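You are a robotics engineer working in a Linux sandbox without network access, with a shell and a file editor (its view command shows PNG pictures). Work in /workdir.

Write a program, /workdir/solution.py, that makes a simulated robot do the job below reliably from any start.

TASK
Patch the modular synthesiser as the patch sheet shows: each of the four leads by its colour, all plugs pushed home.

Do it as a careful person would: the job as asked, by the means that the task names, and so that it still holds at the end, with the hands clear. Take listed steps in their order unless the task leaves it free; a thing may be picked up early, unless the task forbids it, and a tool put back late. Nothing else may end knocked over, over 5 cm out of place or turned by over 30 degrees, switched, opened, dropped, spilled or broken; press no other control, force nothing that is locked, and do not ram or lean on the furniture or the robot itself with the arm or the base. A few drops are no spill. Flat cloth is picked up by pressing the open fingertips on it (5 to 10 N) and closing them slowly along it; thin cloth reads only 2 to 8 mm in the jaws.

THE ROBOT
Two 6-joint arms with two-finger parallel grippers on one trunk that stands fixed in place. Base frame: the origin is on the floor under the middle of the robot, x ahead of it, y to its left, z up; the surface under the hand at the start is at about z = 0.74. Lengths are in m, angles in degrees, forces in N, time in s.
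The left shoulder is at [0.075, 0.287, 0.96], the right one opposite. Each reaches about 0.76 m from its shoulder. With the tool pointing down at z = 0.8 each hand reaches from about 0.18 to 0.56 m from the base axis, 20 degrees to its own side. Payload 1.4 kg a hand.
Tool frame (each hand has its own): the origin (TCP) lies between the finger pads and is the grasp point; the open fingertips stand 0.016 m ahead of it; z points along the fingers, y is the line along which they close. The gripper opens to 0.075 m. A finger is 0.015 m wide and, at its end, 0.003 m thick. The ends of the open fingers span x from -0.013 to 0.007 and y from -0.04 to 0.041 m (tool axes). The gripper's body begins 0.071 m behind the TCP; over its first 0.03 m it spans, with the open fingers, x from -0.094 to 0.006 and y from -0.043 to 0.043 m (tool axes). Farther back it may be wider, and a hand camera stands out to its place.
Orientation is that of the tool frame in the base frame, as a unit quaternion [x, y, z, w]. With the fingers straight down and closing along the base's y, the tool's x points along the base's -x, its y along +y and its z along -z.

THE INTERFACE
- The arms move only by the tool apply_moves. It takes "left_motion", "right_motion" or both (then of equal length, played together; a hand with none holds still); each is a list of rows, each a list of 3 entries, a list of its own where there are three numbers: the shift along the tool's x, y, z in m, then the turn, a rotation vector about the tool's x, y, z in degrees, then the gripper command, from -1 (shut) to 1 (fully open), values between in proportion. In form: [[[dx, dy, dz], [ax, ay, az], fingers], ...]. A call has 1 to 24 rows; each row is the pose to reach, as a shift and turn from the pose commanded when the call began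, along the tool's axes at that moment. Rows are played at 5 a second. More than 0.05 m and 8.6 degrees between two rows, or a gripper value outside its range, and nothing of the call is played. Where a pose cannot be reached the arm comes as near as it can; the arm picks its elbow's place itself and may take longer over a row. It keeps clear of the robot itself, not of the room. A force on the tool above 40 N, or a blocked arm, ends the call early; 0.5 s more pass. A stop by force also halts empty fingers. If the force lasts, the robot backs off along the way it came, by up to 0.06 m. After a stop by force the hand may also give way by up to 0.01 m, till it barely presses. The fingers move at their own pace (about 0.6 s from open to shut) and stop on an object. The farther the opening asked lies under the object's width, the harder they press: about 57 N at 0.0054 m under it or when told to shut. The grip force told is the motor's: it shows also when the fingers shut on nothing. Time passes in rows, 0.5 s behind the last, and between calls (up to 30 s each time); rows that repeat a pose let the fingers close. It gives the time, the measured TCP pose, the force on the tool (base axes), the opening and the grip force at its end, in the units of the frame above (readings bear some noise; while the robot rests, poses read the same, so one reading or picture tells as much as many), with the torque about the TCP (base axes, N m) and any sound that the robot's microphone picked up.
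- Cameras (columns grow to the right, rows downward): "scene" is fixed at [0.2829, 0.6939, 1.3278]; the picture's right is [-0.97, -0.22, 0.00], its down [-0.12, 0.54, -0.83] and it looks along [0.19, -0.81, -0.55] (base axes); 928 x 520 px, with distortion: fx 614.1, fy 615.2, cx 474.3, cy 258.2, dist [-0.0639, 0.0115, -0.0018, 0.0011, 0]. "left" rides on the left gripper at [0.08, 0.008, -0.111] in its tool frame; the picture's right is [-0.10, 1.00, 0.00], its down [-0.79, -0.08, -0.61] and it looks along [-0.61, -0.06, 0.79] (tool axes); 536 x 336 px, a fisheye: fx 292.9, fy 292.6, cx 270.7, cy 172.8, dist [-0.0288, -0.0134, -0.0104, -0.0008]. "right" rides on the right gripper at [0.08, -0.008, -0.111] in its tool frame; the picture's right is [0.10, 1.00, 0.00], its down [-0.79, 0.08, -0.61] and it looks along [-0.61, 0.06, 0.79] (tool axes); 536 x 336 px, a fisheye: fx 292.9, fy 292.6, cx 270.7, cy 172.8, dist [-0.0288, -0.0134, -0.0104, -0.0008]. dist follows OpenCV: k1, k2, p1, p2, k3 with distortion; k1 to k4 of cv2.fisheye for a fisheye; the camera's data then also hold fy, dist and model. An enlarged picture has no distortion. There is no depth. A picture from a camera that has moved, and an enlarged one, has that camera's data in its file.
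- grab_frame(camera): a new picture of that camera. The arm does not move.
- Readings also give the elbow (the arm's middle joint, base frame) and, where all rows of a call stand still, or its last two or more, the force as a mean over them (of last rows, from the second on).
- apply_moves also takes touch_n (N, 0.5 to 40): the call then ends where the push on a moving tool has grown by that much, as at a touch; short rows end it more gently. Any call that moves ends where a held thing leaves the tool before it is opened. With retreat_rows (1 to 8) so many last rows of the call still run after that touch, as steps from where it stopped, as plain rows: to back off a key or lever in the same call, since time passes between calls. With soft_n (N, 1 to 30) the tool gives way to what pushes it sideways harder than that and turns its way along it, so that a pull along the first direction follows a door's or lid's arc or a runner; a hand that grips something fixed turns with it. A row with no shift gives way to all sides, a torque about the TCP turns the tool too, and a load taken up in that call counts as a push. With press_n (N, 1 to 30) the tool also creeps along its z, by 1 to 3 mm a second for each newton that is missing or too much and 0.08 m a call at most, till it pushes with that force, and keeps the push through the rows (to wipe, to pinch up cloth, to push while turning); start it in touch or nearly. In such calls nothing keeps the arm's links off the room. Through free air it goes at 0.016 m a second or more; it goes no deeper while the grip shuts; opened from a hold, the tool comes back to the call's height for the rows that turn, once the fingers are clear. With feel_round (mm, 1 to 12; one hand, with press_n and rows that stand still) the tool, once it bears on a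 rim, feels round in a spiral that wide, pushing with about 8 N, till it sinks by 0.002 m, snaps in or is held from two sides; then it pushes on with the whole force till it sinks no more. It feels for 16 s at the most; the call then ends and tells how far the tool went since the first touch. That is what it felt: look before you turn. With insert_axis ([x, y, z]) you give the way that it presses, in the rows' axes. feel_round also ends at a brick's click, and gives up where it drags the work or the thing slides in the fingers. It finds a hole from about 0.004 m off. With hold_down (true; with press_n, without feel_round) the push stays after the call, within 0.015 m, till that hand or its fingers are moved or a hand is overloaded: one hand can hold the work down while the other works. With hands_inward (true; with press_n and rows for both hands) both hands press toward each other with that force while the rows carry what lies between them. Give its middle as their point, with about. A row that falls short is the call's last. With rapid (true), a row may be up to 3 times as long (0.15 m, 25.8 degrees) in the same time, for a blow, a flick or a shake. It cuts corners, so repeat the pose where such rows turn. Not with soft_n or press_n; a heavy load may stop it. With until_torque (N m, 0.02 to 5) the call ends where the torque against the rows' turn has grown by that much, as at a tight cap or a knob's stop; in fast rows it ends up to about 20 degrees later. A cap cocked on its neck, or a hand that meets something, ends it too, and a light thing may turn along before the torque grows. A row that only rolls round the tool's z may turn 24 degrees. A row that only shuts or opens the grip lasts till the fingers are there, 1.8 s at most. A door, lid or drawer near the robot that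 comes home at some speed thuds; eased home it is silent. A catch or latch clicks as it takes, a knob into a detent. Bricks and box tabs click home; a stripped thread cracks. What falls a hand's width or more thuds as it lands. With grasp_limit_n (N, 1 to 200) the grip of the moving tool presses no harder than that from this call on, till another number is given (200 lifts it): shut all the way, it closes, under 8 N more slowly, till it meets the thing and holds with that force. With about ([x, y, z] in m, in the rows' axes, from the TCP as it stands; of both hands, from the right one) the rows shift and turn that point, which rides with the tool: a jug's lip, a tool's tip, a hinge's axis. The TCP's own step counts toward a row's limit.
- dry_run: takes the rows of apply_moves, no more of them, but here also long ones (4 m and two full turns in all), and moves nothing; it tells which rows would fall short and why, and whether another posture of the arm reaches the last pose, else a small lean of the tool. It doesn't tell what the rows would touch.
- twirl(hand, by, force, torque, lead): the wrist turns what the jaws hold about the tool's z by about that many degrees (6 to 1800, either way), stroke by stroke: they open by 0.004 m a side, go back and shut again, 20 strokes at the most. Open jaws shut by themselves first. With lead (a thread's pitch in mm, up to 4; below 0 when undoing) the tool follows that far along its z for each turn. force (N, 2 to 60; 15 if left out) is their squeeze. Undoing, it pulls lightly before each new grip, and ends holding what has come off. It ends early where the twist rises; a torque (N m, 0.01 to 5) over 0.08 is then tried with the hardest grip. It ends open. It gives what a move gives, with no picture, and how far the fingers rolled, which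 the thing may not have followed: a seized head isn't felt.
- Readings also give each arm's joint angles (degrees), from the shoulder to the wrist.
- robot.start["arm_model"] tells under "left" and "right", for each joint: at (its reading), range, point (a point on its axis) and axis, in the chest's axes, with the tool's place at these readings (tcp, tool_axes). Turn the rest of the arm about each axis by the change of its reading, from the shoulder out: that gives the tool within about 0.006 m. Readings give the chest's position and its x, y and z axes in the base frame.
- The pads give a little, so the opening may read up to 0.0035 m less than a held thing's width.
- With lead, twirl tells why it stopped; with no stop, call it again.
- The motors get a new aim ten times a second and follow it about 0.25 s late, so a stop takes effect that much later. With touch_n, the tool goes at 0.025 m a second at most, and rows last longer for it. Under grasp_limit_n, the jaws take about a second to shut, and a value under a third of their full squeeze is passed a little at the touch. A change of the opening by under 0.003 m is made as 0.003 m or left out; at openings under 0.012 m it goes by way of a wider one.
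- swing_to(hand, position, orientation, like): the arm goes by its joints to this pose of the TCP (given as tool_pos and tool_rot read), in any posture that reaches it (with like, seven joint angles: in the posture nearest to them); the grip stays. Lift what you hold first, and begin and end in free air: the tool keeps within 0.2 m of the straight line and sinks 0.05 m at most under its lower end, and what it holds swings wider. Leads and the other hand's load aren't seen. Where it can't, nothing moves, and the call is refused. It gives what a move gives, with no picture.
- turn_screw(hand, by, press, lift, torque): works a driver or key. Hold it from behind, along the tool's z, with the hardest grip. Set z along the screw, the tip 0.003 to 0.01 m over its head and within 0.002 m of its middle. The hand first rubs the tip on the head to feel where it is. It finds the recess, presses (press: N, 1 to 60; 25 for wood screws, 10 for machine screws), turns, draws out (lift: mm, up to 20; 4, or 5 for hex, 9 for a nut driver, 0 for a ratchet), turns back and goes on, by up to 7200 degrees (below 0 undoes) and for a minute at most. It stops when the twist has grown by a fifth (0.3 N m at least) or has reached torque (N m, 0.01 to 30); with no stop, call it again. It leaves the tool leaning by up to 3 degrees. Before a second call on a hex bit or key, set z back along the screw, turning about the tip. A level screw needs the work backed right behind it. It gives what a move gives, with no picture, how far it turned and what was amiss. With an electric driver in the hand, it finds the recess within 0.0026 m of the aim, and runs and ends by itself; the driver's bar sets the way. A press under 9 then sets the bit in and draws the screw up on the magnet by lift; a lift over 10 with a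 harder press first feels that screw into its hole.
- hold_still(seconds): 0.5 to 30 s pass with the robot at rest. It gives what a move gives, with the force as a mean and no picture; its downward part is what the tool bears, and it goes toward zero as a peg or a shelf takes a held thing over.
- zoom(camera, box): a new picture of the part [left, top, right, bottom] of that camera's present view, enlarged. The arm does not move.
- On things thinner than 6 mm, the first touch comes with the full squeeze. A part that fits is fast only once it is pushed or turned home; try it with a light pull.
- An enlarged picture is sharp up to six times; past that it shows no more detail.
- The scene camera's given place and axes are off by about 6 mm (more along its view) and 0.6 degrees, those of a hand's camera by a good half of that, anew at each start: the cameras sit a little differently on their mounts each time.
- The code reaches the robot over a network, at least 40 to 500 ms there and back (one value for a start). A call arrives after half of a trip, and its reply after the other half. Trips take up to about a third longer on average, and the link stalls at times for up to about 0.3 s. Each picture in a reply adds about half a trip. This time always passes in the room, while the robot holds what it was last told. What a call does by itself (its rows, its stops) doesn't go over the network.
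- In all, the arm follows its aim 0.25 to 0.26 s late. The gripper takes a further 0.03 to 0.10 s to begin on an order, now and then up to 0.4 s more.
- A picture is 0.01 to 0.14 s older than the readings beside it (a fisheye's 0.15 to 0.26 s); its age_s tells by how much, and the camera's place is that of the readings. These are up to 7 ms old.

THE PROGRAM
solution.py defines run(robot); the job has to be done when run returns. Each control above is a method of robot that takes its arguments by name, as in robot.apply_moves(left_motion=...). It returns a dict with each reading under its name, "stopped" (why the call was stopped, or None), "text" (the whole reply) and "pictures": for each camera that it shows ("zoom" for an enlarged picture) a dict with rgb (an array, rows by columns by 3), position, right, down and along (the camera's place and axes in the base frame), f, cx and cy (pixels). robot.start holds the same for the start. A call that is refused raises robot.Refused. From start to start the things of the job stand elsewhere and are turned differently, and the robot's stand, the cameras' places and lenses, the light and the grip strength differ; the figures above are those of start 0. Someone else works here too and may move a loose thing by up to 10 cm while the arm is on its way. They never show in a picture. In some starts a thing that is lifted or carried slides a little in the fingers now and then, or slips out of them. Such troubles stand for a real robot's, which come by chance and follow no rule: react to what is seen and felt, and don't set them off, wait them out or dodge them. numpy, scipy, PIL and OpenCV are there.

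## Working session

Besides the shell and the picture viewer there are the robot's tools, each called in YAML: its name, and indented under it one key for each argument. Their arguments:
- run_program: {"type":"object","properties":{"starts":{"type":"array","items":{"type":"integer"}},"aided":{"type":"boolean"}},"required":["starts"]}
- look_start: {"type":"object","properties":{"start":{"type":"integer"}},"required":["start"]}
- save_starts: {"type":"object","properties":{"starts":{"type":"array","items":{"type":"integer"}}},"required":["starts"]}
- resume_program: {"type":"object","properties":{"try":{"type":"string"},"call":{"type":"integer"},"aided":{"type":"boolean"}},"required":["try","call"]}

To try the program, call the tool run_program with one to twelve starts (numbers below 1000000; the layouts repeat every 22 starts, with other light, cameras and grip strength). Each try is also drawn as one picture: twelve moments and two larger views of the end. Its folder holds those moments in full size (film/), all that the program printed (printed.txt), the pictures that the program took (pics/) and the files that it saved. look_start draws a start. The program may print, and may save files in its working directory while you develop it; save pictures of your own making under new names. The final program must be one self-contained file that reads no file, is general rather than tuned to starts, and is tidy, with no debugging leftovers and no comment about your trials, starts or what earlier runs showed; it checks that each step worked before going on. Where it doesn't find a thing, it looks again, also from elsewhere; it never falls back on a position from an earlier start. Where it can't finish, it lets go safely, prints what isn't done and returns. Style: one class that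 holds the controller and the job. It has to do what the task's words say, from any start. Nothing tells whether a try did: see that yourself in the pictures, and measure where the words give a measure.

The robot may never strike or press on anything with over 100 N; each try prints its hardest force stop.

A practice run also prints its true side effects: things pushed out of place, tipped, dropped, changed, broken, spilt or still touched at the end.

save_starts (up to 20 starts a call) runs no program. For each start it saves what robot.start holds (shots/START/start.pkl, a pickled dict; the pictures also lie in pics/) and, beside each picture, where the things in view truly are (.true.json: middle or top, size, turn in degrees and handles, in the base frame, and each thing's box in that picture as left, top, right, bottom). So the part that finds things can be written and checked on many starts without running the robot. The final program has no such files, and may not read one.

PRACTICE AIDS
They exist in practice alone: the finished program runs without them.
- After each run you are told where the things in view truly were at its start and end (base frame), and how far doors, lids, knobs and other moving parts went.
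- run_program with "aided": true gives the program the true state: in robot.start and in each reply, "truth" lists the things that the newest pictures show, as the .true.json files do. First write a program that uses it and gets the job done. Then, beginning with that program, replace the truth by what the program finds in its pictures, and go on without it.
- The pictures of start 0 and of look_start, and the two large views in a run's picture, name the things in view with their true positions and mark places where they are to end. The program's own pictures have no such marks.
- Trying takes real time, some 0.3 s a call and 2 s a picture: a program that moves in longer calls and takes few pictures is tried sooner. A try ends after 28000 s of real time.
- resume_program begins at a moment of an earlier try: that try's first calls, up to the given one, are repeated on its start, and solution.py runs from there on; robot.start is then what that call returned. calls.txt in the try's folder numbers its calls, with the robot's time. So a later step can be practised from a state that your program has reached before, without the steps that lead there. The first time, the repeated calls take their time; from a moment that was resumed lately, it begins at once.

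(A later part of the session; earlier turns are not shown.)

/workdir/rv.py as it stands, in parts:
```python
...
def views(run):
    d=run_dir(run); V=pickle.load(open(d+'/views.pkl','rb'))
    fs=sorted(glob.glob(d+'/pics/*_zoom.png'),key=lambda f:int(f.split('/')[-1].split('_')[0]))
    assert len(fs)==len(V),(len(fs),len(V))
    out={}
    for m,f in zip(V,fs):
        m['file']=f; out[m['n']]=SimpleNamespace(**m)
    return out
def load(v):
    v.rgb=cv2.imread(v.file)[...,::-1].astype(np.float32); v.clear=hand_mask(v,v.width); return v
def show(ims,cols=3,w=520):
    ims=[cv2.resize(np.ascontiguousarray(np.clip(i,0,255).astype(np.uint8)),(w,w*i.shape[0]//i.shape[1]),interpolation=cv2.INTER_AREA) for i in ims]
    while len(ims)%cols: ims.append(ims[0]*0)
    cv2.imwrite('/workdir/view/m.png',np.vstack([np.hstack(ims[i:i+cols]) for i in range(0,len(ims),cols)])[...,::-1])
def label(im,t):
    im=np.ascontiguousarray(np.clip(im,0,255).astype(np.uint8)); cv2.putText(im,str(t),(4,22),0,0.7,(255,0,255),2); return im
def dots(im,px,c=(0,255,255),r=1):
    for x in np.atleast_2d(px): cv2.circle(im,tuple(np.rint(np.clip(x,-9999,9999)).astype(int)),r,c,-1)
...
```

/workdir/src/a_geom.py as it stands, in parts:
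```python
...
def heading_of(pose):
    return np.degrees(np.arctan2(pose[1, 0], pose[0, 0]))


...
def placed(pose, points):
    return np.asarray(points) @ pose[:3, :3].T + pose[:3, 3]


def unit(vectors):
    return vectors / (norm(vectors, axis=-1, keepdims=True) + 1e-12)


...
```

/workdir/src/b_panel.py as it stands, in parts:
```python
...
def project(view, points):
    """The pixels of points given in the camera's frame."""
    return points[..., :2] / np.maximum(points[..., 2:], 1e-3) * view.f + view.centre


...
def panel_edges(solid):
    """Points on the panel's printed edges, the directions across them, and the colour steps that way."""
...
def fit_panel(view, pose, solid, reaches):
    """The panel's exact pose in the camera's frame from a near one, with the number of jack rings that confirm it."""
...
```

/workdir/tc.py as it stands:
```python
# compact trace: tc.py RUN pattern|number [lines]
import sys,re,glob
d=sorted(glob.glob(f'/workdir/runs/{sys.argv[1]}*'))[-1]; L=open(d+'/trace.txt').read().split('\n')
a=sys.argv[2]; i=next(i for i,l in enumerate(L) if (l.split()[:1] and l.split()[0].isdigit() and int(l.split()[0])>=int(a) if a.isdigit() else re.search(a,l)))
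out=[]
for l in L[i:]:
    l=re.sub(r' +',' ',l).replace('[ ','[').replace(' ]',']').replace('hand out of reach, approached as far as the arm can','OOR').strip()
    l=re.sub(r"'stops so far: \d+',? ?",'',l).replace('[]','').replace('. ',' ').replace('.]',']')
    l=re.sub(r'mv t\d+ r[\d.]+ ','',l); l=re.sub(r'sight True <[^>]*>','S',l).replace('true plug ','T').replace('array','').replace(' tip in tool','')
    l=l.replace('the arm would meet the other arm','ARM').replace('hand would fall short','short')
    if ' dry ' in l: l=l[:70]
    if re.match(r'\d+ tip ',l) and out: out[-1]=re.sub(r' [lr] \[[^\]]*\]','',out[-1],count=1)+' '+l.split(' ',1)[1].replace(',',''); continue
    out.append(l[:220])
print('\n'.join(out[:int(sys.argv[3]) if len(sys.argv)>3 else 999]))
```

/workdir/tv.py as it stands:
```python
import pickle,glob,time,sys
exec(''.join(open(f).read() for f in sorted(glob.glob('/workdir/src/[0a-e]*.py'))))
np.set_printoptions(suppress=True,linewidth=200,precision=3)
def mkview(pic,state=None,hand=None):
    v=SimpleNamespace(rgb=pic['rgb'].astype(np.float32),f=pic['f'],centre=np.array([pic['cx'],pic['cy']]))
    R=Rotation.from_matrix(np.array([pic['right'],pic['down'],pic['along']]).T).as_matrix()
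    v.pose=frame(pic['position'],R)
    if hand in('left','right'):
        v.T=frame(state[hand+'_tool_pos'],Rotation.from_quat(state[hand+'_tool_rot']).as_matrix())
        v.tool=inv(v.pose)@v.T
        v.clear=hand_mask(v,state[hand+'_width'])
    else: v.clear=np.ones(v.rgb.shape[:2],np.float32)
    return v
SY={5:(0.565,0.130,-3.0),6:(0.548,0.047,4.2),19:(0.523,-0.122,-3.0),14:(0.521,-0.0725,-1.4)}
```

run_program:
  starts: [5,9,15,0]
  aided: true

```text
start 5: the program ran to its end; ended at 670 s after 479 calls; force stops 0; side effects: none; picture: runs/018_start5/film.png
truly, at the start (base frame, m): red synthesiser lead middle [0.408, 0.205, 0.743]; red patch plug middle [0.314, 0.199, 0.745], turned -73.0 degrees; red patch plug middle [0.327, 0.157, 0.745], turned -73.0 degrees; yellow synthesiser lead middle [0.446, -0.12, 0.743]; yellow patch plug middle [0.355, -0.096, 0.745], turned -91.0 degrees; yellow patch plug middle [0.354, -0.14, 0.745], turned -91.0 degrees; green synthesiser lead middle [0.442, 0.314, 0.743]; green patch plug middle [0.374, 0.38, 0.745], turned -120.0 degrees; green patch plug middle [0.352, 0.342, 0.745], turned -120.0 degrees; blue synthesiser lead middle [0.441, 0.066, 0.743]; blue patch plug middle [0.348, 0.076, 0.745], turned -83.0 degrees; blue patch plug middle [0.353, 0.033, 0.745], turned -83.0 degrees; oscillator knob middle [0.593, 0.248, 0.805], turned to -0.0 degrees (shut -135.0, open 135.0); filter knob middle [0.59, 0.188, 0.805], turned to -0.0 degrees (shut -135.0, open 135.0); wave knob middle [0.587, 0.129, 0.805], turned to -0.0 degrees (shut -135.0, open 135.0); modular synthesiser middle [0.565, 0.13, 0.77], turned -93.0 degrees
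truly, at the end (base frame, m): red synthesiser lead middle [0.566, 0.235, 0.899]; red patch plug middle [0.56, 0.265, 0.808], turned -112.0 degrees; red patch plug middle [0.557, 0.205, 0.808], turned -50.0 degrees; yellow synthesiser lead middle [0.541, 0.172, 0.899]; yellow patch plug middle [0.523, 0.192, 0.808], turned -100.0 degrees; yellow patch plug middle [0.554, 0.145, 0.808], turned -89.0 degrees; green synthesiser lead middle [0.534, 0.03, 0.898]; green patch plug middle [0.55, 0.055, 0.808], turned -95.0 degrees; green patch plug middle [0.515, 0.012, 0.808], turned -70.0 degrees; blue synthesiser lead middle [0.556, 0.098, 0.892]; blue patch plug middle [0.556, 0.175, 0.808], turned -83.0 degrees; blue patch plug middle [0.548, 0.025, 0.808], turned -72.0 degrees; oscillator knob middle [0.593, 0.248, 0.805], turned to -0.0 degrees (shut -135.0, open 135.0); filter knob middle [0.59, 0.188, 0.805], turned to -0.0 degrees (shut -135.0, open 135.0); wave knob middle [0.587, 0.129, 0.805], turned to -0.0 degrees (shut -135.0, open 135.0); modular synthesiser middle [0.565, 0.13, 0.77], turned -93.0 degrees
truly, parts that move: oscillator knob turns from -135 (shut) to 135 (open) degrees: -0 at the start, -0 to -0 on the way, -0 at the end; filter knob turns from -135 (shut) to 135 (open) degrees: -0 at the start, -0 to -0 on the way, -0 at the end; wave knob turns from -135 (shut) to 135 (open) degrees: -0 at the start, -0 to -0 on the way, -0 at the end; envelope knob turns from -135 (shut) to 135 (open) degrees: -0 at the start, -0 to -0 on the way, -0 at the end; amplifier knob turns from -135 (shut) to 135 (open) degrees: -0 at the start, -0 to -0 on the way, -0 at the end
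calls 479 real 1091

start 9: the program ran to its end; ended at 590 s after 539 calls; force stops 2, the hardest at 40 N; side effects: none; picture: runs/018_start9/film.png
truly, at the start (base frame, m): red synthesiser lead middle [0.436, -0.03, 0.743]; red patch plug middle [0.344, -0.049, 0.745], turned -65.0 degrees; red patch plug middle [0.362, -0.088, 0.745], turned -65.0 degrees; yellow synthesiser lead middle [0.418, -0.26, 0.743]; yellow patch plug middle [0.332, -0.22, 0.745], turned -101.0 degrees; yellow patch plug middle [0.323, -0.264, 0.745], turned -101.0 degrees; green synthesiser lead middle [0.377, 0.083, 0.743]; green patch plug middle [0.283, 0.096, 0.745], turned -84.0 degrees; green patch plug middle [0.288, 0.053, 0.745], turned -84.0 degrees; blue synthesiser lead middle [0.472, -0.159, 0.743]; blue patch plug middle [0.382, -0.132, 0.745], turned -93.0 degrees; blue patch plug middle [0.379, -0.176, 0.745], turned -93.0 degrees; amplifier knob middle [0.563, -0.208, 0.805], turned to -0.0 degrees (shut -135.0, open 135.0); envelope knob middle [0.564, -0.148, 0.805], turned to -0.0 degrees (shut -135.0, open 135.0); wave knob middle [0.566, -0.088, 0.805], turned to -0.0 degrees (shut -135.0, open 135.0); modular synthesiser middle [0.544, -0.087, 0.77], turned -92.0 degrees
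truly, at the end (base frame, m): red synthesiser lead middle [0.531, 0.021, 0.899]; red patch plug middle [0.536, 0.048, 0.809], turned -112.0 degrees; red patch plug middle [0.534, -0.012, 0.808], turned -89.0 degrees; yellow synthesiser lead middle [0.482, -0.061, 0.888]; yellow patch plug middle [0.501, -0.026, 0.809], turned -117.0 degrees; yellow patch plug middle [0.532, -0.073, 0.817], turned -40.0 degrees; green synthesiser lead middle [0.503, -0.182, 0.897]; green patch plug middle [0.53, -0.162, 0.808], turned -98.0 degrees; green patch plug middle [0.496, -0.206, 0.808], turned -79.0 degrees; blue synthesiser lead middle [0.539, -0.115, 0.891]; blue patch plug middle [0.533, -0.042, 0.808], turned -132.0 degrees; blue patch plug middle [0.529, -0.192, 0.808], turned -99.0 degrees; amplifier knob middle [0.563, -0.208, 0.805], turned to -0.0 degrees (shut -135.0, open 135.0); oscillator knob middle [0.569, 0.032, 0.805], turned to -0.0 degrees (shut -135.0, open 135.0); filter knob middle [0.568, -0.028, 0.805], turned to -0.0 degrees (shut -135.0, open 135.0); envelope knob middle [0.565, -0.148, 0.805], turned to -0.0 degrees (shut -135.0, open 135.0)
truly, parts that move: amplifier knob turns from -135 (shut) to 135 (open) degrees: -0 at the start, -0 to -0 on the way, -0 at the end; envelope knob turns from -135 (shut) to 135 (open) degrees: -0 at the start, -0 to -0 on the way, -0 at the end; wave knob turns from -135 (shut) to 135 (open) degrees: -0 at the start, -0 to -0 on the way, -0 at the end; oscillator knob turns from -135 (shut) to 135 (open) degrees: -0 at the start, -0 to -0 on the way, -0 at the end; filter knob turns from -135 (shut) to 135 (open) degrees: -0 at the start, -0 to -0 on the way, -0 at the end
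calls 539 real 1209

start 15: the program ran to its end; ended at 665 s after 517 calls; force stops 0; side effects: none; picture: runs/018_start15/film.png
truly, at the start (base frame, m): red synthesiser lead middle [0.408, 0.079, 0.743]; red patch plug middle [0.314, 0.067, 0.745], turned -69.0 degrees; red patch plug middle [0.33, 0.026, 0.745], turned -69.0 degrees; yellow synthesiser lead middle [0.434, -0.288, 0.743]; yellow patch plug middle [0.371, -0.218, 0.745], turned -125.0 degrees; yellow patch plug middle [0.346, -0.254, 0.745], turned -125.0 degrees; green synthesiser lead middle [0.475, 0.213, 0.743]; green patch plug middle [0.406, 0.276, 0.745], turned -118.0 degrees; green patch plug middle [0.385, 0.238, 0.745], turned -118.0 degrees; blue synthesiser lead middle [0.385, -0.048, 0.743]; blue patch plug middle [0.296, -0.018, 0.745], turned -95.0 degrees; blue patch plug middle [0.292, -0.062, 0.745], turned -95.0 degrees; envelope knob middle [0.578, -0.099, 0.805], turned to -0.0 degrees (shut -135.0, open 135.0); amplifier knob middle [0.581, -0.159, 0.805], turned to -0.0 degrees (shut -135.0, open 135.0); wave knob middle [0.576, -0.04, 0.805], turned to -0.0 degrees (shut -135.0, open 135.0); modular synthesiser middle [0.554, -0.041, 0.77], turned -88.0 degrees
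truly, at the end (base frame, m): red synthesiser lead middle [0.534, 0.061, 0.898]; red patch plug middle [0.536, 0.094, 0.808], turned -89.0 degrees; red patch plug middle [0.539, 0.034, 0.808], turned -43.0 degrees; yellow synthesiser lead middle [0.526, -0.001, 0.899]; yellow patch plug middle [0.506, 0.018, 0.808], turned -110.0 degrees; yellow patch plug middle [0.541, -0.026, 0.808], turned -85.0 degrees; green synthesiser lead middle [0.525, -0.14, 0.899]; green patch plug middle [0.545, -0.116, 0.809], turned -118.0 degrees; green patch plug middle [0.514, -0.162, 0.808], turned -75.0 degrees; blue synthesiser lead middle [0.547, -0.071, 0.892]; blue patch plug middle [0.54, 0.004, 0.808], turned -129.0 degrees; blue patch plug middle [0.546, -0.146, 0.808], turned -95.0 degrees; oscillator knob middle [0.57, 0.08, 0.805], turned to 0.0 degrees (shut -135.0, open 135.0); filter knob middle [0.573, 0.02, 0.805], turned to 0.0 degrees (shut -135.0, open 135.0); amplifier knob middle [0.581, -0.159, 0.805], turned to 0.0 degrees (shut -135.0, open 135.0); envelope knob middle [0.578, -0.099, 0.805], turned to 0.0 degrees (shut -135.0, open 135.0)
truly, parts that move: envelope knob turns from -135 (shut) to 135 (open) degrees: -0 at the start, -0 to -0 on the way, 0 at the end; amplifier knob turns from -135 (shut) to 135 (open) degrees: -0 at the start, -0 to -0 on the way, 0 at the end; wave knob turns from -135 (shut) to 135 (open) degrees: -0 at the start, -0 to -0 on the way, 0 at the end; oscillator knob turns from -135 (shut) to 135 (open) degrees: -0 at the start, -0 to -0 on the way, 0 at the end; filter knob turns from -135 (shut) to 135 (open) degrees: -0 at the start, -0 to -0 on the way, 0 at the end
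calls 517 real 1064

start 0: the program ran to its end; ended at 613 s after 597 calls; force stops 0; side effects: none; picture: runs/018_start0/film.png
truly, at the start (base frame, m): red synthesiser lead middle [0.455, 0.061, 0.743]; red patch plug middle [0.366, 0.03, 0.745], turned -57.0 degrees; red patch plug middle [0.39, -0.007, 0.745], turned -58.0 degrees; yellow synthesiser lead middle [0.523, -0.347, 0.743]; yellow patch plug middle [0.456, -0.281, 0.745], turned -121.0 degrees; yellow patch plug middle [0.433, -0.319, 0.745], turned -121.0 degrees; green synthesiser lead middle [0.534, 0.27, 0.743]; green patch plug middle [0.443, 0.244, 0.745], turned -60.0 degrees; green patch plug middle [0.465, 0.206, 0.745], turned -60.0 degrees; blue synthesiser lead middle [0.403, -0.079, 0.743]; blue patch plug middle [0.324, -0.027, 0.745], turned -110.0 degrees; blue patch plug middle [0.309, -0.069, 0.745], turned -110.0 degrees; amplifier knob middle [0.564, -0.133, 0.805], turned to -0.0 degrees (shut -135.0, open 135.0); envelope knob middle [0.567, -0.073, 0.805], turned to -0.0 degrees (shut -135.0, open 135.0); wave knob middle [0.57, -0.013, 0.805], turned to -0.0 degrees (shut -135.0, open 135.0); modular synthesiser middle [0.548, -0.012, 0.77], turned -93.0 degrees
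truly, at the end (base frame, m): red synthesiser lead middle [0.531, 0.09, 0.897]; red patch plug middle [0.543, 0.123, 0.809], turned -90.0 degrees; red patch plug middle [0.54, 0.063, 0.809], turned -50.0 degrees; yellow synthesiser lead middle [0.514, 0.025, 0.898]; yellow patch plug middle [0.506, 0.05, 0.808], turned -118.0 degrees; yellow patch plug middle [0.537, 0.003, 0.808], turned -86.0 degrees; green synthesiser lead middle [0.517, -0.112, 0.898]; green patch plug middle [0.532, -0.087, 0.808], turned -96.0 degrees; green patch plug middle [0.497, -0.13, 0.808], turned -70.0 degrees; blue synthesiser lead middle [0.546, -0.041, 0.887]; blue patch plug middle [0.538, 0.033, 0.808], turned -131.0 degrees; blue patch plug middle [0.531, -0.117, 0.808], turned -93.0 degrees; oscillator knob middle [0.576, 0.106, 0.805], turned to 0.0 degrees (shut -135.0, open 135.0); filter knob middle [0.573, 0.046, 0.805], turned to 0.0 degrees (shut -135.0, open 135.0); amplifier knob middle [0.564, -0.133, 0.805], turned to 0.0 degrees (shut -135.0, open 135.0); wave knob middle [0.57, -0.013, 0.805], turned to 0.0 degrees (shut -135.0, open 135.0)
truly, parts that move: amplifier knob turns from -135 (shut) to 135 (open) degrees: -0 at the start, -0 to -0 on the way, 0 at the end; envelope knob turns from -135 (shut) to 135 (open) degrees: -0 at the start, -0 to -0 on the way, 0 at the end; wave knob turns from -135 (shut) to 135 (open) degrees: -0 at the start, -0 to -0 on the way, 0 at the end; oscillator knob turns from -135 (shut) to 135 (open) degrees: -0 at the start, -0 to -0 on the way, 0 at the end; filter knob turns from -135 (shut) to 135 (open) degrees: -0 at the start, -0 to -0 on the way, 0 at the end
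calls 597 real 1168
```

```bash
cd /workdir && cat > sm.py <<'EOF'
# summary per run: sm.py RUNPREFIX
import sys,re,glob
for d in sorted(glob.glob(f'/workdir/runs/{sys.argv[1]}*')):
    L=open(d+'/trace.txt').read().split('\n'); print(d.split('/')[-1]); cur=''
    stage='';tilt='';holes=0;F=''
    for l in L:
        w=l.split()
        if len(w)<2: continue
        if '> take_lead' in l:
            if cur: print(cur)
            cur=' %s@%s '%(w[3][0].upper(),w[0])
        elif '> pick' in l: cur+=w[3][0]+('P' if 'plugging' in l else 'C')
        elif '< pick' in l or '< regrip' in l: cur+=' ' if 'True' in l else '! '
        elif '> regrip' in l: cur+='g'
        elif '> enter' in l: holes=0; n=0; cur+='| %s@%s'%(w[3][0],w[0]); tilt=''
        elif '> find_hole' in l: holes+=1
        elif 'sight True' in l and 'tilt' in l and holes==1 and '< find_hole' not in cur[-1:] and not tilt: tilt=l.split('tilt')[1].strip()
        elif '< enter' in l: cur+=' t%s h%d e%s'%(tilt,holes,w[3])
        elif ' stage ' in l: n+=1; stage='%s/%s'%(w[2],w[3])
        elif '< push_home' in l: cur+=' n%d %s %s'%(n,stage,'ok' if 'True' in l else 'NO')
        elif '< gap_under' in l: cur+=' g%.1f '%(float(w[3])*1e3)
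        elif w[1]=='!': cur+=' [%s %s] '%(w[0],' '.join(w[2:])[:70]) if ' '.join(w[3:])[:40] not in cur[-90:] else ''
        elif w[1]=='mv' and ('blocked' in l or 'force on' in l.lower() or 'exceed' in l): cur+=' STOP@%s '%w[0]
        if 'thud' in l: cur+=' THUD@%s '%w[0]
    print(cur)
EOF
python sm.py 018
```

```text
018_start0
 R@19 rC g lC g | l@70 t5 h1 e0 n8 18/0.0 ok g0.5 | r@100 t2 h1 e0 n9 18/-2.0 ok g0.8 
 B@134 lC g rC g! rC g | l@218 t1 h1 e0 n8 18/0.0 ok g0.0 | r@248 t8 h2 e4 n15 22/3.5 ok g0.0 
 Y@309 rC lP rC g! rC g | r@389 t4 h1 e0 n15 22/3.5 ok g-0.1 | l@428 t0 h1 e12 n10 18/-4.0 ok g0.2 
 G@475 lC rP lC g | l@536 t4 h1 e0 n8 18/0.0 ok g-0.0 | r@566 t3 h1 e0 n8 18/0.0 ok
018_start15
 R@19 rC g lC g | l@70 t4 h1 e0 n8 18/0.0 ok g-0.0 | r@100 t1 h1 e0 n8 18/0.0 ok g0.0 
 B@127 lC g rC g | l@178 t1 h1 e0 n9 18/-2.0 ok g0.0 | r@207 t3 h1 e0 n7 18/2.0 ok g0.0 
 Y@237 rC lP! lP rC g | r@312 t3 h1 e0 n8 18/0.0 ok g-0.1 | l@344 t4 h1 e0 n8 18/0.0 ok g0.2 
 G@375 lC rP lC g! lP | l@453 t1 h1 e0 n2 14/0 ok g1.1 | r@475 t1 h2 e4 n8 18/0.0 ok
018_start5
 R@19 rC g lC g | l@65 t7 h1 e4 n15 22/3.5 ok g0.1 | r@108 t1 h1 e0 n8 18/0.0 ok g0.0 
 B@137 rC g lC g | l@188 t1 h1 e0 n12 22/0.0 ok g-0.0 | r@220 t1 h1 e0 n2 14/0 ok g0.1 
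 Y@241 lC g rC g | r@292 t3 h1 e0 n15 22/3.5 ok g-0.2 | l@329 t2 h1 e0 n8 18/0.0 ok g0.1 
 G@360 lC rP lC g | l@421 t3 h1 e0 n15 22/3.5 ok g-0.1 | r@456 t2 h1 e0 n2 14/0 ok
018_start9
 R@19 lC g rC g | l@73 t1 h1 e0 n3 18/0 ok g1.2 | r@98 t3 h1 e0 n11 18/-2.0 ok g-0.1 
 B@128 lC g rC g | l@182 t1 h1 e0 n3 18/0 ok g0.1 | r@207 t4 h1 e0 STOP@227  n8 18/0.0 ok g0.1 
 Y@235 rC  STOP@251 lP rC g | r@300 t12 h1 e4 n35 29/-3.5 NO g8.9 | l@361 t3 h1 e0 n7 18/2.0 ok g1.0 
 G@391 rC g lC g! lP | l@461 t2 h2 e0 n8 18/0.0 ok g-0.1 | r@509 t2 h1 e0 n7 18/2.0 ok g0.2 
```

```bash
cd /workdir && python tc.py 018_start15 '> push_home' 24 | grep -v stage; python tc.py 018_start9 300 110 | grep -v stage | cut -c1-150 | awk 'NR<32 || NR%3==0'
```

```text
82 > push_home left 0
83 4 [-25.4 56 2] F[-1.9 1.5 8.9] w8.8 g60 tip [-10.2 133.9 -8.8] (([537. 93. 815]) 4)
84 4 [-25.7 55.4 2.2] F[-5.1 2.3 16.2] w8.8 g60 tip [-11.8 135.1 -12.2] (([537. 93. 814]) 4)
85 3 [-25.6 55.3 2.1] F[-3.3 1.9 18] w8.8 g60 tip [-13.1 135.2 -13.8] (([537. 93. 813]) 4)
86 2 [-25.6 55.3 2.1] F[-3.8 1.8 17.3] w8.8 g60 tip [-13.1 135.2 -13.8] (([537. 93. 813]) 4)
87 2 [-25.6 54.1 2.1] F[-8.1 3.6 18] w8.8 g60 tip [-13 136.2 -13.9] (([537. 93. 813]) 4)
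88 2 [-25.4 51.9 1.9] F[-9.4 3.1 19.6] w8.8 g60 tip [-14.1 136.3 -13.8] (([537. 93. 813]) 4)
89 2 [-25.6 53 2] F[-2.1 1.5 16.2] w8.8 g60 tip [-15.2 134.6 -15.8] (([537. 94. 811]) 3)
90 2 [-25.7 54.6 2.1] F[-2.3 1 17.5] w8.8 g60 ['heard: snap'] tip [-15 134.8 -18.8] (([536. 94. 808]) 1)
91 9 [-25.2 56.3 1.8] F[-0.4 -0.5 0.7] w8.8 g60 tip [-9.7 133.8 -13.3] (([536. 94. 808]) 1)
92 2 [-25.2 56.3 1.8] F[0.4 -0.2 0.2] w8.8 g60 tip [-9.6 134.1 -13.4] (([536. 94. 808]) 1)
92 < push_home True
92 > let_go left
93 2 l [530.9 100.5 807.8] [-25.2 56.3 1.8] F[-0.2 0.5 -0.1] w17.8 g0
94 5 l [492.6 115.3 832.9] [-25.4 56.4 1.8] F[1.7 -0.3 0.1] w17.8 g0
94 > gap_under left red [-12 135 0]
300 2 r [479.4 -76.4 861.4] [16.4 58.7 6.8] F[0.6 0.5 -0.9] w8.6 g51 ['stops so far: 2, the hardest at 40 N']
300 > enter right yellow [-12 15 0]
301 S pitch 0.8 tip [-55.3 11.6 22.3] T[488 -74 845] tilt 13
301 > find_hole right yellow [-12 15 0]
301 > aim right yellow [-12 15 0]
302 4 r [520.9 -75.2 853.1] [15.7 59.6 7.9] F[-1.1 0.5 0.9] w8.6 g51 ['stops so far: 2, the hardest at 40 N']
303 inspect True [29.1 -0.1 30.8] axis 30.1 0.1
304 S pitch 0.2 tip [-14.2 16.2 14.2] T[529 -71 837] tilt 12
305 3 r [520.9 -77.6 842] [14.9 60 8.6] F[0.6 -0.6 0.1] w8.6 g52 ['stops so far: 2, the hardest at 40 N']
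306 S pitch -0.1 tip [-13.7 13.6 3.4] T[529 -74 826] tilt 11
306 < aim [903.2 429.2 -0]
307 8 r [522.9 -76.8 837.1] [14.9 59.4 8.5] F[-2.3 -0.2 3.8] w8.6 g51 ['stops so far: 2, the hardest at 40 N']
308 S pitch 0.3 tip [-11.9 14.5 -0.7] T[532 -73 822] tilt 12
309 5 r [525.7 -74.9 836.8] [14.9 59.5 8.5] F[-3.1 -1.1 4.4] w8.6 g51 ['stops so far: 2, the hardest at 40 N']
310 S pitch 0.3 tip [-8.7 16.1 -0.9] T[534 -72 821] tilt 13
311 5 [15.3 58.9 8.3] F[-3.4 -1.7 3.8] w8.6 g51 ['stops so far: 2, the hardest at 40 N'] tip [-6.4 18.6 -2.9] (([537. -70. 819]) 13)
312 S pitch 0.7 tip [-6 18.1 -3.2] T[537 -70 819] tilt 13
312 < find_hole True
312 > ease_in right
313 5 [15.1 59.4 8.4] F[-2.7 -0.7 6.3] w8.6 g51 ['stops so far: 2, the hardest at 40 N'] tip [-5.9 17.7 -4] (([537. -70. 819]) 13)
314 S pitch 0.3 tip [-6 18.1 -3.4] T[537 -70 819] tilt 13
315 3 [16.2 56 7.3] F[0 0.1 3.2] w8.6 g51 ['stops so far: 2, the hardest at 40 N'] tip [-6.4 17.5 -3.8] (([538. -69. 819]) 16)
316 S pitch 3.2 tip [-6.2 18 -3.8] T[538 -69 819] tilt 16
316 < ease_in 4
316 < enter 4
316 > push_home right 4
317 4 [16.7 55.7 6.8] F[-4.6 -1.2 11.9] w8.6 g51 ['stops so far: 2, the hardest at 40 N'] tip [-6.6 17.5 -5.6] (([538. -69. 819]) 16)
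318 4 [17 55.5 6.6] F[-3.3 -1.4 15.9] w8.6 g51 ['stops so far: 2, the hardest at 40 N'] tip [-7.5 16.8 -9.1] (([539. -69. 818]) 18)
319 3 [17.4 55.5 6.4] F[-1.3 -1.4 17.8] w8.6 g51 ['stops so far: 2, the hardest at 40 N'] tip [-7 18.7 -11.4] (([540. -68. 817]) 22)
320 2 [17.2 55.5 6.5] F[-2.2 -1.6 17.4] w8.6 g51 ['stops so far: 2, the hardest at 40 N'] tip [-6.6 17.8 -11.5] (([540. -68. 817]) 22)
321 2 [17.3 53.9 6.3] F[-3 -0.7 17.3] w8.6 g51 ['stops so far: 2, the hardest at 40 N'] tip [-6.1 17.2 -11.3] (([541. -68. 817]) 24)
323 2 [17.2 53.5 6.3] F[-3.1 -0.7 18.5] w8.6 g51 ['stops so far: 2, the hardest at 40 N'] tip [-6.7 18.9 -11.6] (([541. -68. 817]) 25)
326 2 [15.7 59 8.1] F[-0.9 0.8 17.2] w8.7 g51 ['stops so far: 2, the hardest at 40 N'] tip [-5.6 18.6 -13.1] (([540. -68. 817]) 22)
329 3 [16.9 52.5 6.3] F[-3.1 -2 14.1] w8.7 g51 ['stops so far: 2, the hardest at 40 N'] tip [-6.9 17.9 -10.9] (([541. -68. 817]) 24)
332 2 [16.8 55 6.9] F[1.1 0.4 19.2] w8.7 g51 ['stops so far: 2, the hardest at 40 N'] tip [-7.8 17.4 -15.8] (([541. -68. 817]) 24)
335 4 [15.8 59.8 8] F[-0.5 0.8 13.8] w8.7 g50 ['stops so far: 2, the hardest at 40 N'] tip [-3.1 18.5 -12] (([540. -69. 817]) 21)
338 2 [16.9 48.1 6.9] F[-5.3 -2.1 16.9] w8.8 g51 ['stops so far: 2, the hardest at 40 N'] tip [-9.9 15.5 -11.8] (([540. -69. 817]) 22)
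341 2 [14.5 57.7 9.5] F[0 -0.5 21.1] w8.8 g51 ['stops so far: 2, the hardest at 40 N'] tip [-7.6 16.6 -17.8] (([539. -69. 817]) 20)
344 3 [17.3 56 5.9] F[-4.4 -1.4 14.2] w8.8 g51 ['stops so far: 2, the hardest at 40 N'] tip [-6.7 19 -12.5] (([539. -69. 817]) 19)
347 5 [18.7 50.6 4] F[-3 0 24.4] w8.8 g51 ['stops so far: 2, the hardest at 40 N'] tip [-13.7 14.1 -21.4] (([539. -69. 817]) 19)
350 2 [18.2 61 5.2] F[-3.4 -1.3 22.1] w8.8 g51 ['stops so far: 2, the hardest at 40 N'] tip [-11.2 16.2 -18.9] (([535. -70. 817]) 9)
353 2 [17.4 59.8 5.9] F[-3.2 -1.4 1.9] w8.8 g51 ['stops so far: 2, the hardest at 40 N'] tip [-5.9 19 -7.4] (([536. -70. 817]) 10)
354 2 r [527.6 -71.9 829.2] [17.3 59.6 5.9] F[-0.4 -0.5 1.4] w17.8 g0 ['stops so far: 2, the hardest at 40 N']
356 2 r [489 -86.6 852.8] [17.5 59.7 6.1] F[1.4 -0.3 -0.1] w49.8 g0 ['stops so far: 2, the hardest at 40 N']
359 4 r [438.8 -124.9 892.5] [17.7 59.3 6.3] F[2.5 2.3 -1.4] w49.8 g0 ['stops so far: 2, the hardest at 40 N']
361 > enter left yellow [-45 60 0]
```

```bash
cd /workdir && python tc.py 018_start9 224 14 | cut -c1-330; echo; python tc.py 018_start9 246 14 | cut -c1-330; grep -m3 -h "force on\|blocked\|stopped" runs/018_start9/trace.txt | cut -c1-400
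```

```text
224 2 [5.6 57.2 6.5] F[-7.8 -1.1 20.3] w8.9 g51 tip [-14.8 -105.5 -14.3] (([530. -191. 813]) 4)
224 stage 18 2.0 0
225 2 [6.4 55.3 5.9] F[-8.7 -2.7 20.5] w8.9 g51 tip [-16.1 -105.1 -14.3] (([530. -191. 813]) 4)
225 stage 18 4.0 0
226 2 [6.1 56.5 6.1] F[-3.9 -0.6 17.8] w8.9 g51 tip [-15.7 -105.7 -15.1] (([530. -191. 812]) 3)
226 stage 18 2.0 0
227 2 [4.9 59.1 7.4] F[0.4 -1 0] w8.9 g51 stopped in row 2 (right hand): the force on the tool passed its limit at 40 N (the readings are from after the stop); the commanded pose is now the measured  tip [-11.8 -103.1 -12.4] (([530. -192. 808]) 1)
227 stage 18 0.0 0
228 2 [5.1 58.9 7.2] F[-0.3 0 -0.1] w8.9 g51 ['stops so far: 1, the hardest at 40 N'] tip [-11.9 -103.2 -12.6] (([530. -192. 808]) 1)
228 < push_home True
228 > let_go right
229 2 r [516.1 -193.8 813.1] [5.3 57.7 7] F[-0.6 -0.2 0.8] w17.9 g0 ['stops so far: 1, the hardest at 40 N']
230 5 r [473.3 -204 834.2] [5.6 56.3 6.5] F[-1.1 1.4 -0.4] w17.9 g0 ['stops so far: 1, the hardest at 40 N']
230 > gap_under right blue [-12 -105 0]

247 4 r [332.6 -220 755.3] [-14.6 -0.5 0.9] F[-1.3 -1 3.6] w29.9 g0 ['stops so far: 1, the hardest at 40 N']
247 > shut_on right yellow <[319 -220.2 746.3] h-10>
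248 2 r [332.8 -220.7 755.4] [-14.6 -0.3 0.7] F[0.3 -0.5 2.2] w9.4 g51 ['stops so far: 1, the hardest at 40 N']
249 inspect True [25.8 -0.1 9.7] axis -1.8 0.2
249 < shut_on True
249 < pick True
249 > free_spot left arr
249 < free_spot <[270 140 745.1] h15>
249 > set_down right <[270 140 745.1] h15>
250 6 l [313.4 412.5 975.1] [-1 -2.6 1.5] F[-1.7 -1.9 -1.3] w74.8 g0 ['stops so far: 1, the hardest at 40 N']
251 21 r [277.9 144.1 761.5] [10.6 -0.7 0.9] F[-0.4 0 -0.1] w9.2 g51 stopped in row 21 (right hand): the force on the tool passed its limit at 40 N (the readings are from after the stop); the commanded pose is now the me
252 2 r [278.7 143.9 760.8] [10.6 -0.4 0.8] F[-0.4 -0.3 2.5] w9.4 g51 ['stops so far: 2, the hardest at 40 N']
252 < set_down <[266.2 138.1 750.8] h15>
252 > leave_plug right
227     mv t248 r2.1 2 r [ 518.9 -193.   816.7] [ 4.9 59.1  7.4] F[ 0.4 -1.   0. ] w8.9 g51 stopped in row 2 (right hand): the force on the tool passed its limit at 40 N (the readings are from after the stop); the commanded pose is now the measured one ['heard: snap', 'stops so far: 1, the hardest at 40 N', 'stopped in row 2 (right hand): the force on the tool passed its limit at 40 N (the reading
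251      mv t279 r9.1 21 r [277.9 144.1 761.5] [10.6 -0.7  0.9] F[-0.4  0.  -0.1] w9.2 g51 stopped in row 21 (right hand): the force on the tool passed its limit at 40 N (the readings are from after the stop); the commanded pose is now the measured one ['stops so far: 2, the hardest at 40 N', 'stopped in row 21 (right hand): the force on the tool passed its limit at 40 N (the readings are from aft
```

```bash
cd /workdir && cat t23.py | head -20; cat > t24.py <<'EOF'
import sys,glob,pickle,re
for f in '0_head a_geom b_panel c_plugs d_arms'.split(): exec(open(f'/workdir/src/{f}.py').read())
np.set_printoptions(suppress=True,precision=1,linewidth=200)
first=True
for d in sorted(glob.glob(f'runs/{sys.argv[1]}*')):
    V={v['n']:v for v in pickle.load(open(d+'/views.pkl','rb'))}
    L=open(d+'/trace.txt').read().split('\n'); zs=[]; out=[]
    for i,l in enumerate(L):
        w=l.split()
        if '> enter' in l: colour=w[4]; jack=np.array([float(x) for x in re.findall(r'-?[\d.]+',l.split('[')[1])])/1e3
        if '> ease_in' in l:
            n=int(w[0])+2; v=V[n]; tool=v['pose']@v['tool']; plug=tool@v['held']
            t=min([t for t in v['truth'] if t['name']==colour+' patch plug'],key=lambda t:norm(t['centre']-plug[:3,3]))
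            if first: print(t); first=False
            tip=np.array([float(x) for x in re.findall(r'-?[\d.]+',[k for k in L[i:i+6] if 'sight' in k][0].split('tip')[1].split(']')[0])])/1e3
            ahead=unit((inv(v['panel'])@tool)[:3,2]*[1,1,0])
            out.append('%s%s off %.1f side %.1f z %.1f tilt %s yaw %.0f (%.0f) tz %.0f'%(colour[0],w[3][0],(tip-jack)@ahead*1e3,np.cross(ahead,tip-jack)[2]*1e3,tip[2]*1e3,t['tilt'],t['yaw'],heading_of(tool),t['centre'][2]*1e3))
    print(d); print('\n'.join(out))
EOF
python t24.py 018
```

```text
exec(open('rv.py').read().split("if __name__")[0])
V=views(sys.argv[1])
for n,v in V.items():
    if int(sys.argv[2])<=n<=int(sys.argv[3]): print(n,v.hand,[(np.array(t['centre'])*1e3,t['tilt'],t['yaw']+90,t['foot_top_z']) for t in v.truth if t['name']==(sys.argv[4] if len(sys.argv)>4 else 'red')+' patch plug'])
{'name': 'red patch plug', 'centre': [0.544, 0.122, 0.818], 'size': [0.011, 0.011, 0.048], 'yaw': -89.0, 'tilt': 5, 'foot_top_z': [0.793, 0.842]}
runs/018_start0
rl off 1.9 side 0.1 z -4.1 tilt 5 yaw -89 (160) tz 818
rr off 0.7 side 0.1 z -5.7 tilt 2 yaw -49 (-155) tz 816
bl off 1.6 side 0.1 z -4.8 tilt 4 yaw -136 (154) tz 817
br off 3.8 side 0.1 z -3.3 tilt 7 yaw -92 (-157) tz 818
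yr off 2.1 side 0.1 z -4.1 tilt 4 yaw -87 (-155) tz 818
yl off -6.1 side 1.0 z -2.2 tilt 1 yaw -119 (154) tz 822
gl off 2.2 side 0.1 z -4.6 tilt 5 yaw -96 (154) tz 817
gr off -7.4 side -5.9 z -6.3 tilt 3 yaw -70 (-157) tz 815
runs/018_start15
rl off 3.2 side -0.5 z -5.2 tilt 4 yaw -90 (158) tz 817
rr off -0.5 side -0.1 z -3.7 tilt 2 yaw -41 (-152) tz 818
bl off 0.1 side -0.0 z -3.9 tilt 2 yaw -124 (158) tz 818
br off 0.2 side 0.0 z -4.7 tilt 2 yaw -95 (-163) tz 817
yr off 1.2 side -0.1 z -4.9 tilt 4 yaw -84 (-152) tz 817
yl off 0.7 side 0.2 z -4.5 tilt 5 yaw -112 (158) tz 817
gl off -1.5 side -0.5 z -5.1 tilt 1 yaw -118 (159) tz 817
gr off -8.4 side -5.5 z -3.1 tilt 1 yaw -74 (-163) tz 818
runs/018_start5
rl off 4.7 side -0.2 z -3.5 tilt 7 yaw -117 (176) tz 818
rr off -0.5 side 0.0 z -4.6 tilt 1 yaw -47 (-157) tz 817
bl off 0.1 side -0.1 z -4.2 tilt 2 yaw -82 (166) tz 818
br off -0.6 side 0.2 z -5.7 tilt 2 yaw -70 (-158) tz 816
yr off 0.2 side 0.2 z -4.7 tilt 3 yaw -89 (-158) tz 817
yl off 0.2 side 0.0 z -4.4 tilt 1 yaw -102 (167) tz 818
gl off -0.1 side 0.0 z -4.1 tilt 3 yaw -95 (154) tz 818
gr off -1.5 side 1.0 z -4.9 tilt 1 yaw -70 (-159) tz 818
runs/018_start9
rl off -0.1 side 0.0 z -4.6 tilt 2 yaw -114 (154) tz 817
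rr off 0.8 side 0.2 z -4.0 tilt 3 yaw -88 (-157) tz 818
bl off 1.0 side -0.2 z -6.4 tilt 4 yaw -136 (154) tz 816
br off 1.5 side 0.2 z -4.3 tilt 4 yaw -98 (-167) tz 818
yr off 6.7 side 0.2 z -3.4 tilt 13 yaw -44 (-157) tz 819
yl off 0.4 side 0.2 z -4.9 tilt 3 yaw -116 (154) tz 817
gl off -1.3 side 0.0 z -4.7 tilt 2 yaw -98 (154) tz 817
gr off 0.2 side 0.1 z -4.2 tilt 2 yaw -80 (-168) tz 818
```

```bash
cd /workdir && cat rv.py t20.py | head -40; python tc.py 018_start0 428 24 | cut -c1-150 | grep -v '^[0-9]* [0-9]* l'; python tc.py 018_start15 475 24 | cut -c1-150| grep -v '^[0-9]* [0-9]* r'
```

```text
# load the views of a run, in order, with their images
exec(open('/workdir/tv.py').read())
import json
def run_dir(run): return sorted(glob.glob(f'/workdir/runs/{run}*'))[-1]
def views(run):
    d=run_dir(run); V=pickle.load(open(d+'/views.pkl','rb'))
    fs=sorted(glob.glob(d+'/pics/*_zoom.png'),key=lambda f:int(f.split('/')[-1].split('_')[0]))
    assert len(fs)==len(V),(len(fs),len(V))
    out={}
    for m,f in zip(V,fs):
        m['file']=f; out[m['n']]=SimpleNamespace(**m)
    return out
def load(v):
    v.rgb=cv2.imread(v.file)[...,::-1].astype(np.float32); v.clear=hand_mask(v,v.width); return v
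def show(ims,cols=3,w=520):
    ims=[cv2.resize(np.ascontiguousarray(np.clip(i,0,255).astype(np.uint8)),(w,w*i.shape[0]//i.shape[1]),interpolation=cv2.INTER_AREA) for i in ims]
    while len(ims)%cols: ims.append(ims[0]*0)
    cv2.imwrite('/workdir/view/m.png',np.vstack([np.hstack(ims[i:i+cols]) for i in range(0,len(ims),cols)])[...,::-1])
def label(im,t):
    im=np.ascontiguousarray(np.clip(im,0,255).astype(np.uint8)); cv2.putText(im,str(t),(4,22),0,0.7,(255,0,255),2); return im
def dots(im,px,c=(0,255,255),r=1):
    for x in np.atleast_2d(px): cv2.circle(im,tuple(np.rint(np.clip(x,-9999,9999)).astype(int)),r,c,-1)
if __name__=='__main__' and sys.argv[0].endswith('rv.py'):
    V=views(sys.argv[1]); ns=[]
    for a in sys.argv[4:]:
        lo,hi=map(int,a.split('-')) if '-' in a else (int(a),int(a)); ns+=[n for n in V if lo<=n<=hi]
    show([label(load(V[n]).rgb,f'{n} {V[n].hand}') for n in ns],int(sys.argv[2]),int(sys.argv[3])); print(ns)
exec(open('rv.py').read().split("if __name__")[0])
V=views(sys.argv[1]); ims=[]
for n in map(int,sys.argv[2:]):
    v=load(V[n]); H=v.tool@v.held
    pan,rings,c=fit_panel(v,inv(v.pose)@v.panel,True,(12,8,5,3,2))
    tip=placed(H,[-PIN_LENGTH,0,0]); t=placed(inv(pan),tip)
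    print(n,rings,c,t*1e3)
    c=project(v,tip); k=4; R=70 if v.f<900 else 110
    im=cv2.resize(cv2.getRectSubPix(v.rgb,(2*R+1,2*R+1),tuple(map(float,c))),None,fx=k,fy=k,interpolation=cv2.INTER_CUBIC)
    im=label(im,n); P=lambda p:(project(v,p)-c+R+0.5)*k-0.5
    dots(im,P(plug_outline(H)[0]),(0,255,255),2); dots(im,P(tip),(255,0,255),3); dots(im,P(placed(pan,panel_edges(True)[0])),(255,255,0),2)
    dots(im,P(placed(pan,t*[1,1,0])),(0,255,0),3)
    ims.append(im)
428 > enter left yellow [-45 60 0]
429 S pitch -0.5 tip [-82.7 62.6 29.8] T[469 54 852] tilt 1
429 > find_hole left yellow [-45 60 0]
429 > aim left yellow [-45 60 0]
431 inspect True [21.6 0 25.5] axis 29.0 0.2
432 S pitch 0.0 tip [-47.3 59.2 12.3] T[504 49 835] tilt 0
434 S pitch 0.0 tip [-47.3 59.8 5.2] T[504 49 827] tilt 0
436 S pitch 0.0 tip [-48.1 62.6 3.3] T[504 52 825] tilt 0
438 S pitch 0.1 tip [-48.3 62.7 2.4] T[504 52 824] tilt 0
440 S pitch 0.1 tip [-48.4 62.9 2.3] T[504 52 824] tilt 0
442 S pitch 0.1 tip [-48.2 62.7 2.3] T[504 52 824] tilt 0
442 < aim [906.5 -422.2 -0]
444 sight False <[542.8 -9.1 799.4] h-1> pitch 0.3 tip [-49.3 63.7 -1.5] T[503 53 822] tilt 0
444 < find_hole True
444 > ease_in left
445 5 [-34.9 63.4 6.1] F[-0.5 -0.1 4.9] w9.6 g57 tip [-50.1 63.5 -2.2] (([503. 53. 822]) 1)
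475 > enter right green [-45 -120 0]
476 S pitch 0.4 tip [-89 -125 34.3] T[471 -168 857] tilt 1
476 > find_hole right green [-45 -120 0]
476 > aim right green [-45 -120 0]
478 inspect True [21 -0.1 24.6] axis 28.5 -0.1
479 S pitch 0.1 tip [-57.1 -122.4 14.3] T[511 -159 834] tilt 1
481 sight False <[569.8 -34.6 797.7] h3> pitch -0.2 tip [-48.2 -120.8 4] T[520 -158 824] tilt 2
481 < aim [975.6 219.6 -0]
483 S pitch 0.3 tip [-43.1 -123 1.2] T[524 -157 822] tilt 2
485 sight False <[577 -34.9 796.6] h-0> pitch 0.3 tip [-41.1 -120.3 1.3] T[527 -156 822] tilt 2
487 sight False <[577 -34.9 796.6] h-0> pitch 0.2 tip [-37.9 -119.6 1] T[530 -155 822] tilt 2
487 < find_hole False
487 > find_hole right green [-45 -120 0]
487 > aim right green [-45 -120 0]
489 inspect True [20.9 -0.1 24.6] axis 28.5 -0.1
490 S pitch 0.2 tip [-40.7 -115.5 9.8] T[523 -156 831] tilt 1
```

```bash
cd /workdir && python - <<'EOF'
exec(open('rv.py').read().split("if __name__")[0])
ims=[]
for run,ns in (('018_start0',(429,432,442,444)),('018_start15',(476,479,481,483))):
    V=views(run)
    for n in ns:
        v=load(V[n]); im=label(v.rgb,n); P=inv(v.pose)@v.panel
        pan,rings,c=fit_panel(v,P,True,(12,8,5,3,2)); print(n,rings,c,v.rgb.shape,v.f,(inv(v.panel)@v.pose)[:3,3]*1e3)
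        dots(im,project(v,placed(P,panel_edges(True)[0])),(255,255,0),1); ims.append(im)
show(ims,4,480)
EOF
```

```text
429 7 296 (536, 536, 3) 521.0 [-216.348  133.589   44.054]
432 6 243 (536, 536, 3) 521.0 [-177.862  132.138   27.577]
442 4 228 (536, 536, 3) 521.0 [-180.026  134.455   17.179]
444 2 203 (536, 536, 3) 521.0 [-180.496  135.547   13.741]
476 4 188 (536, 536, 3) 521.0 [-226.437 -167.983   42.673]
479 2 130 (536, 536, 3) 521.0 [-187.828 -166.993   25.539]
481 2 127 (536, 536, 3) 521.0 [-188.559 -166.563   15.481]
483 2 116 (536, 536, 3) 521.0 [-184.181 -166.921   12.641]
```

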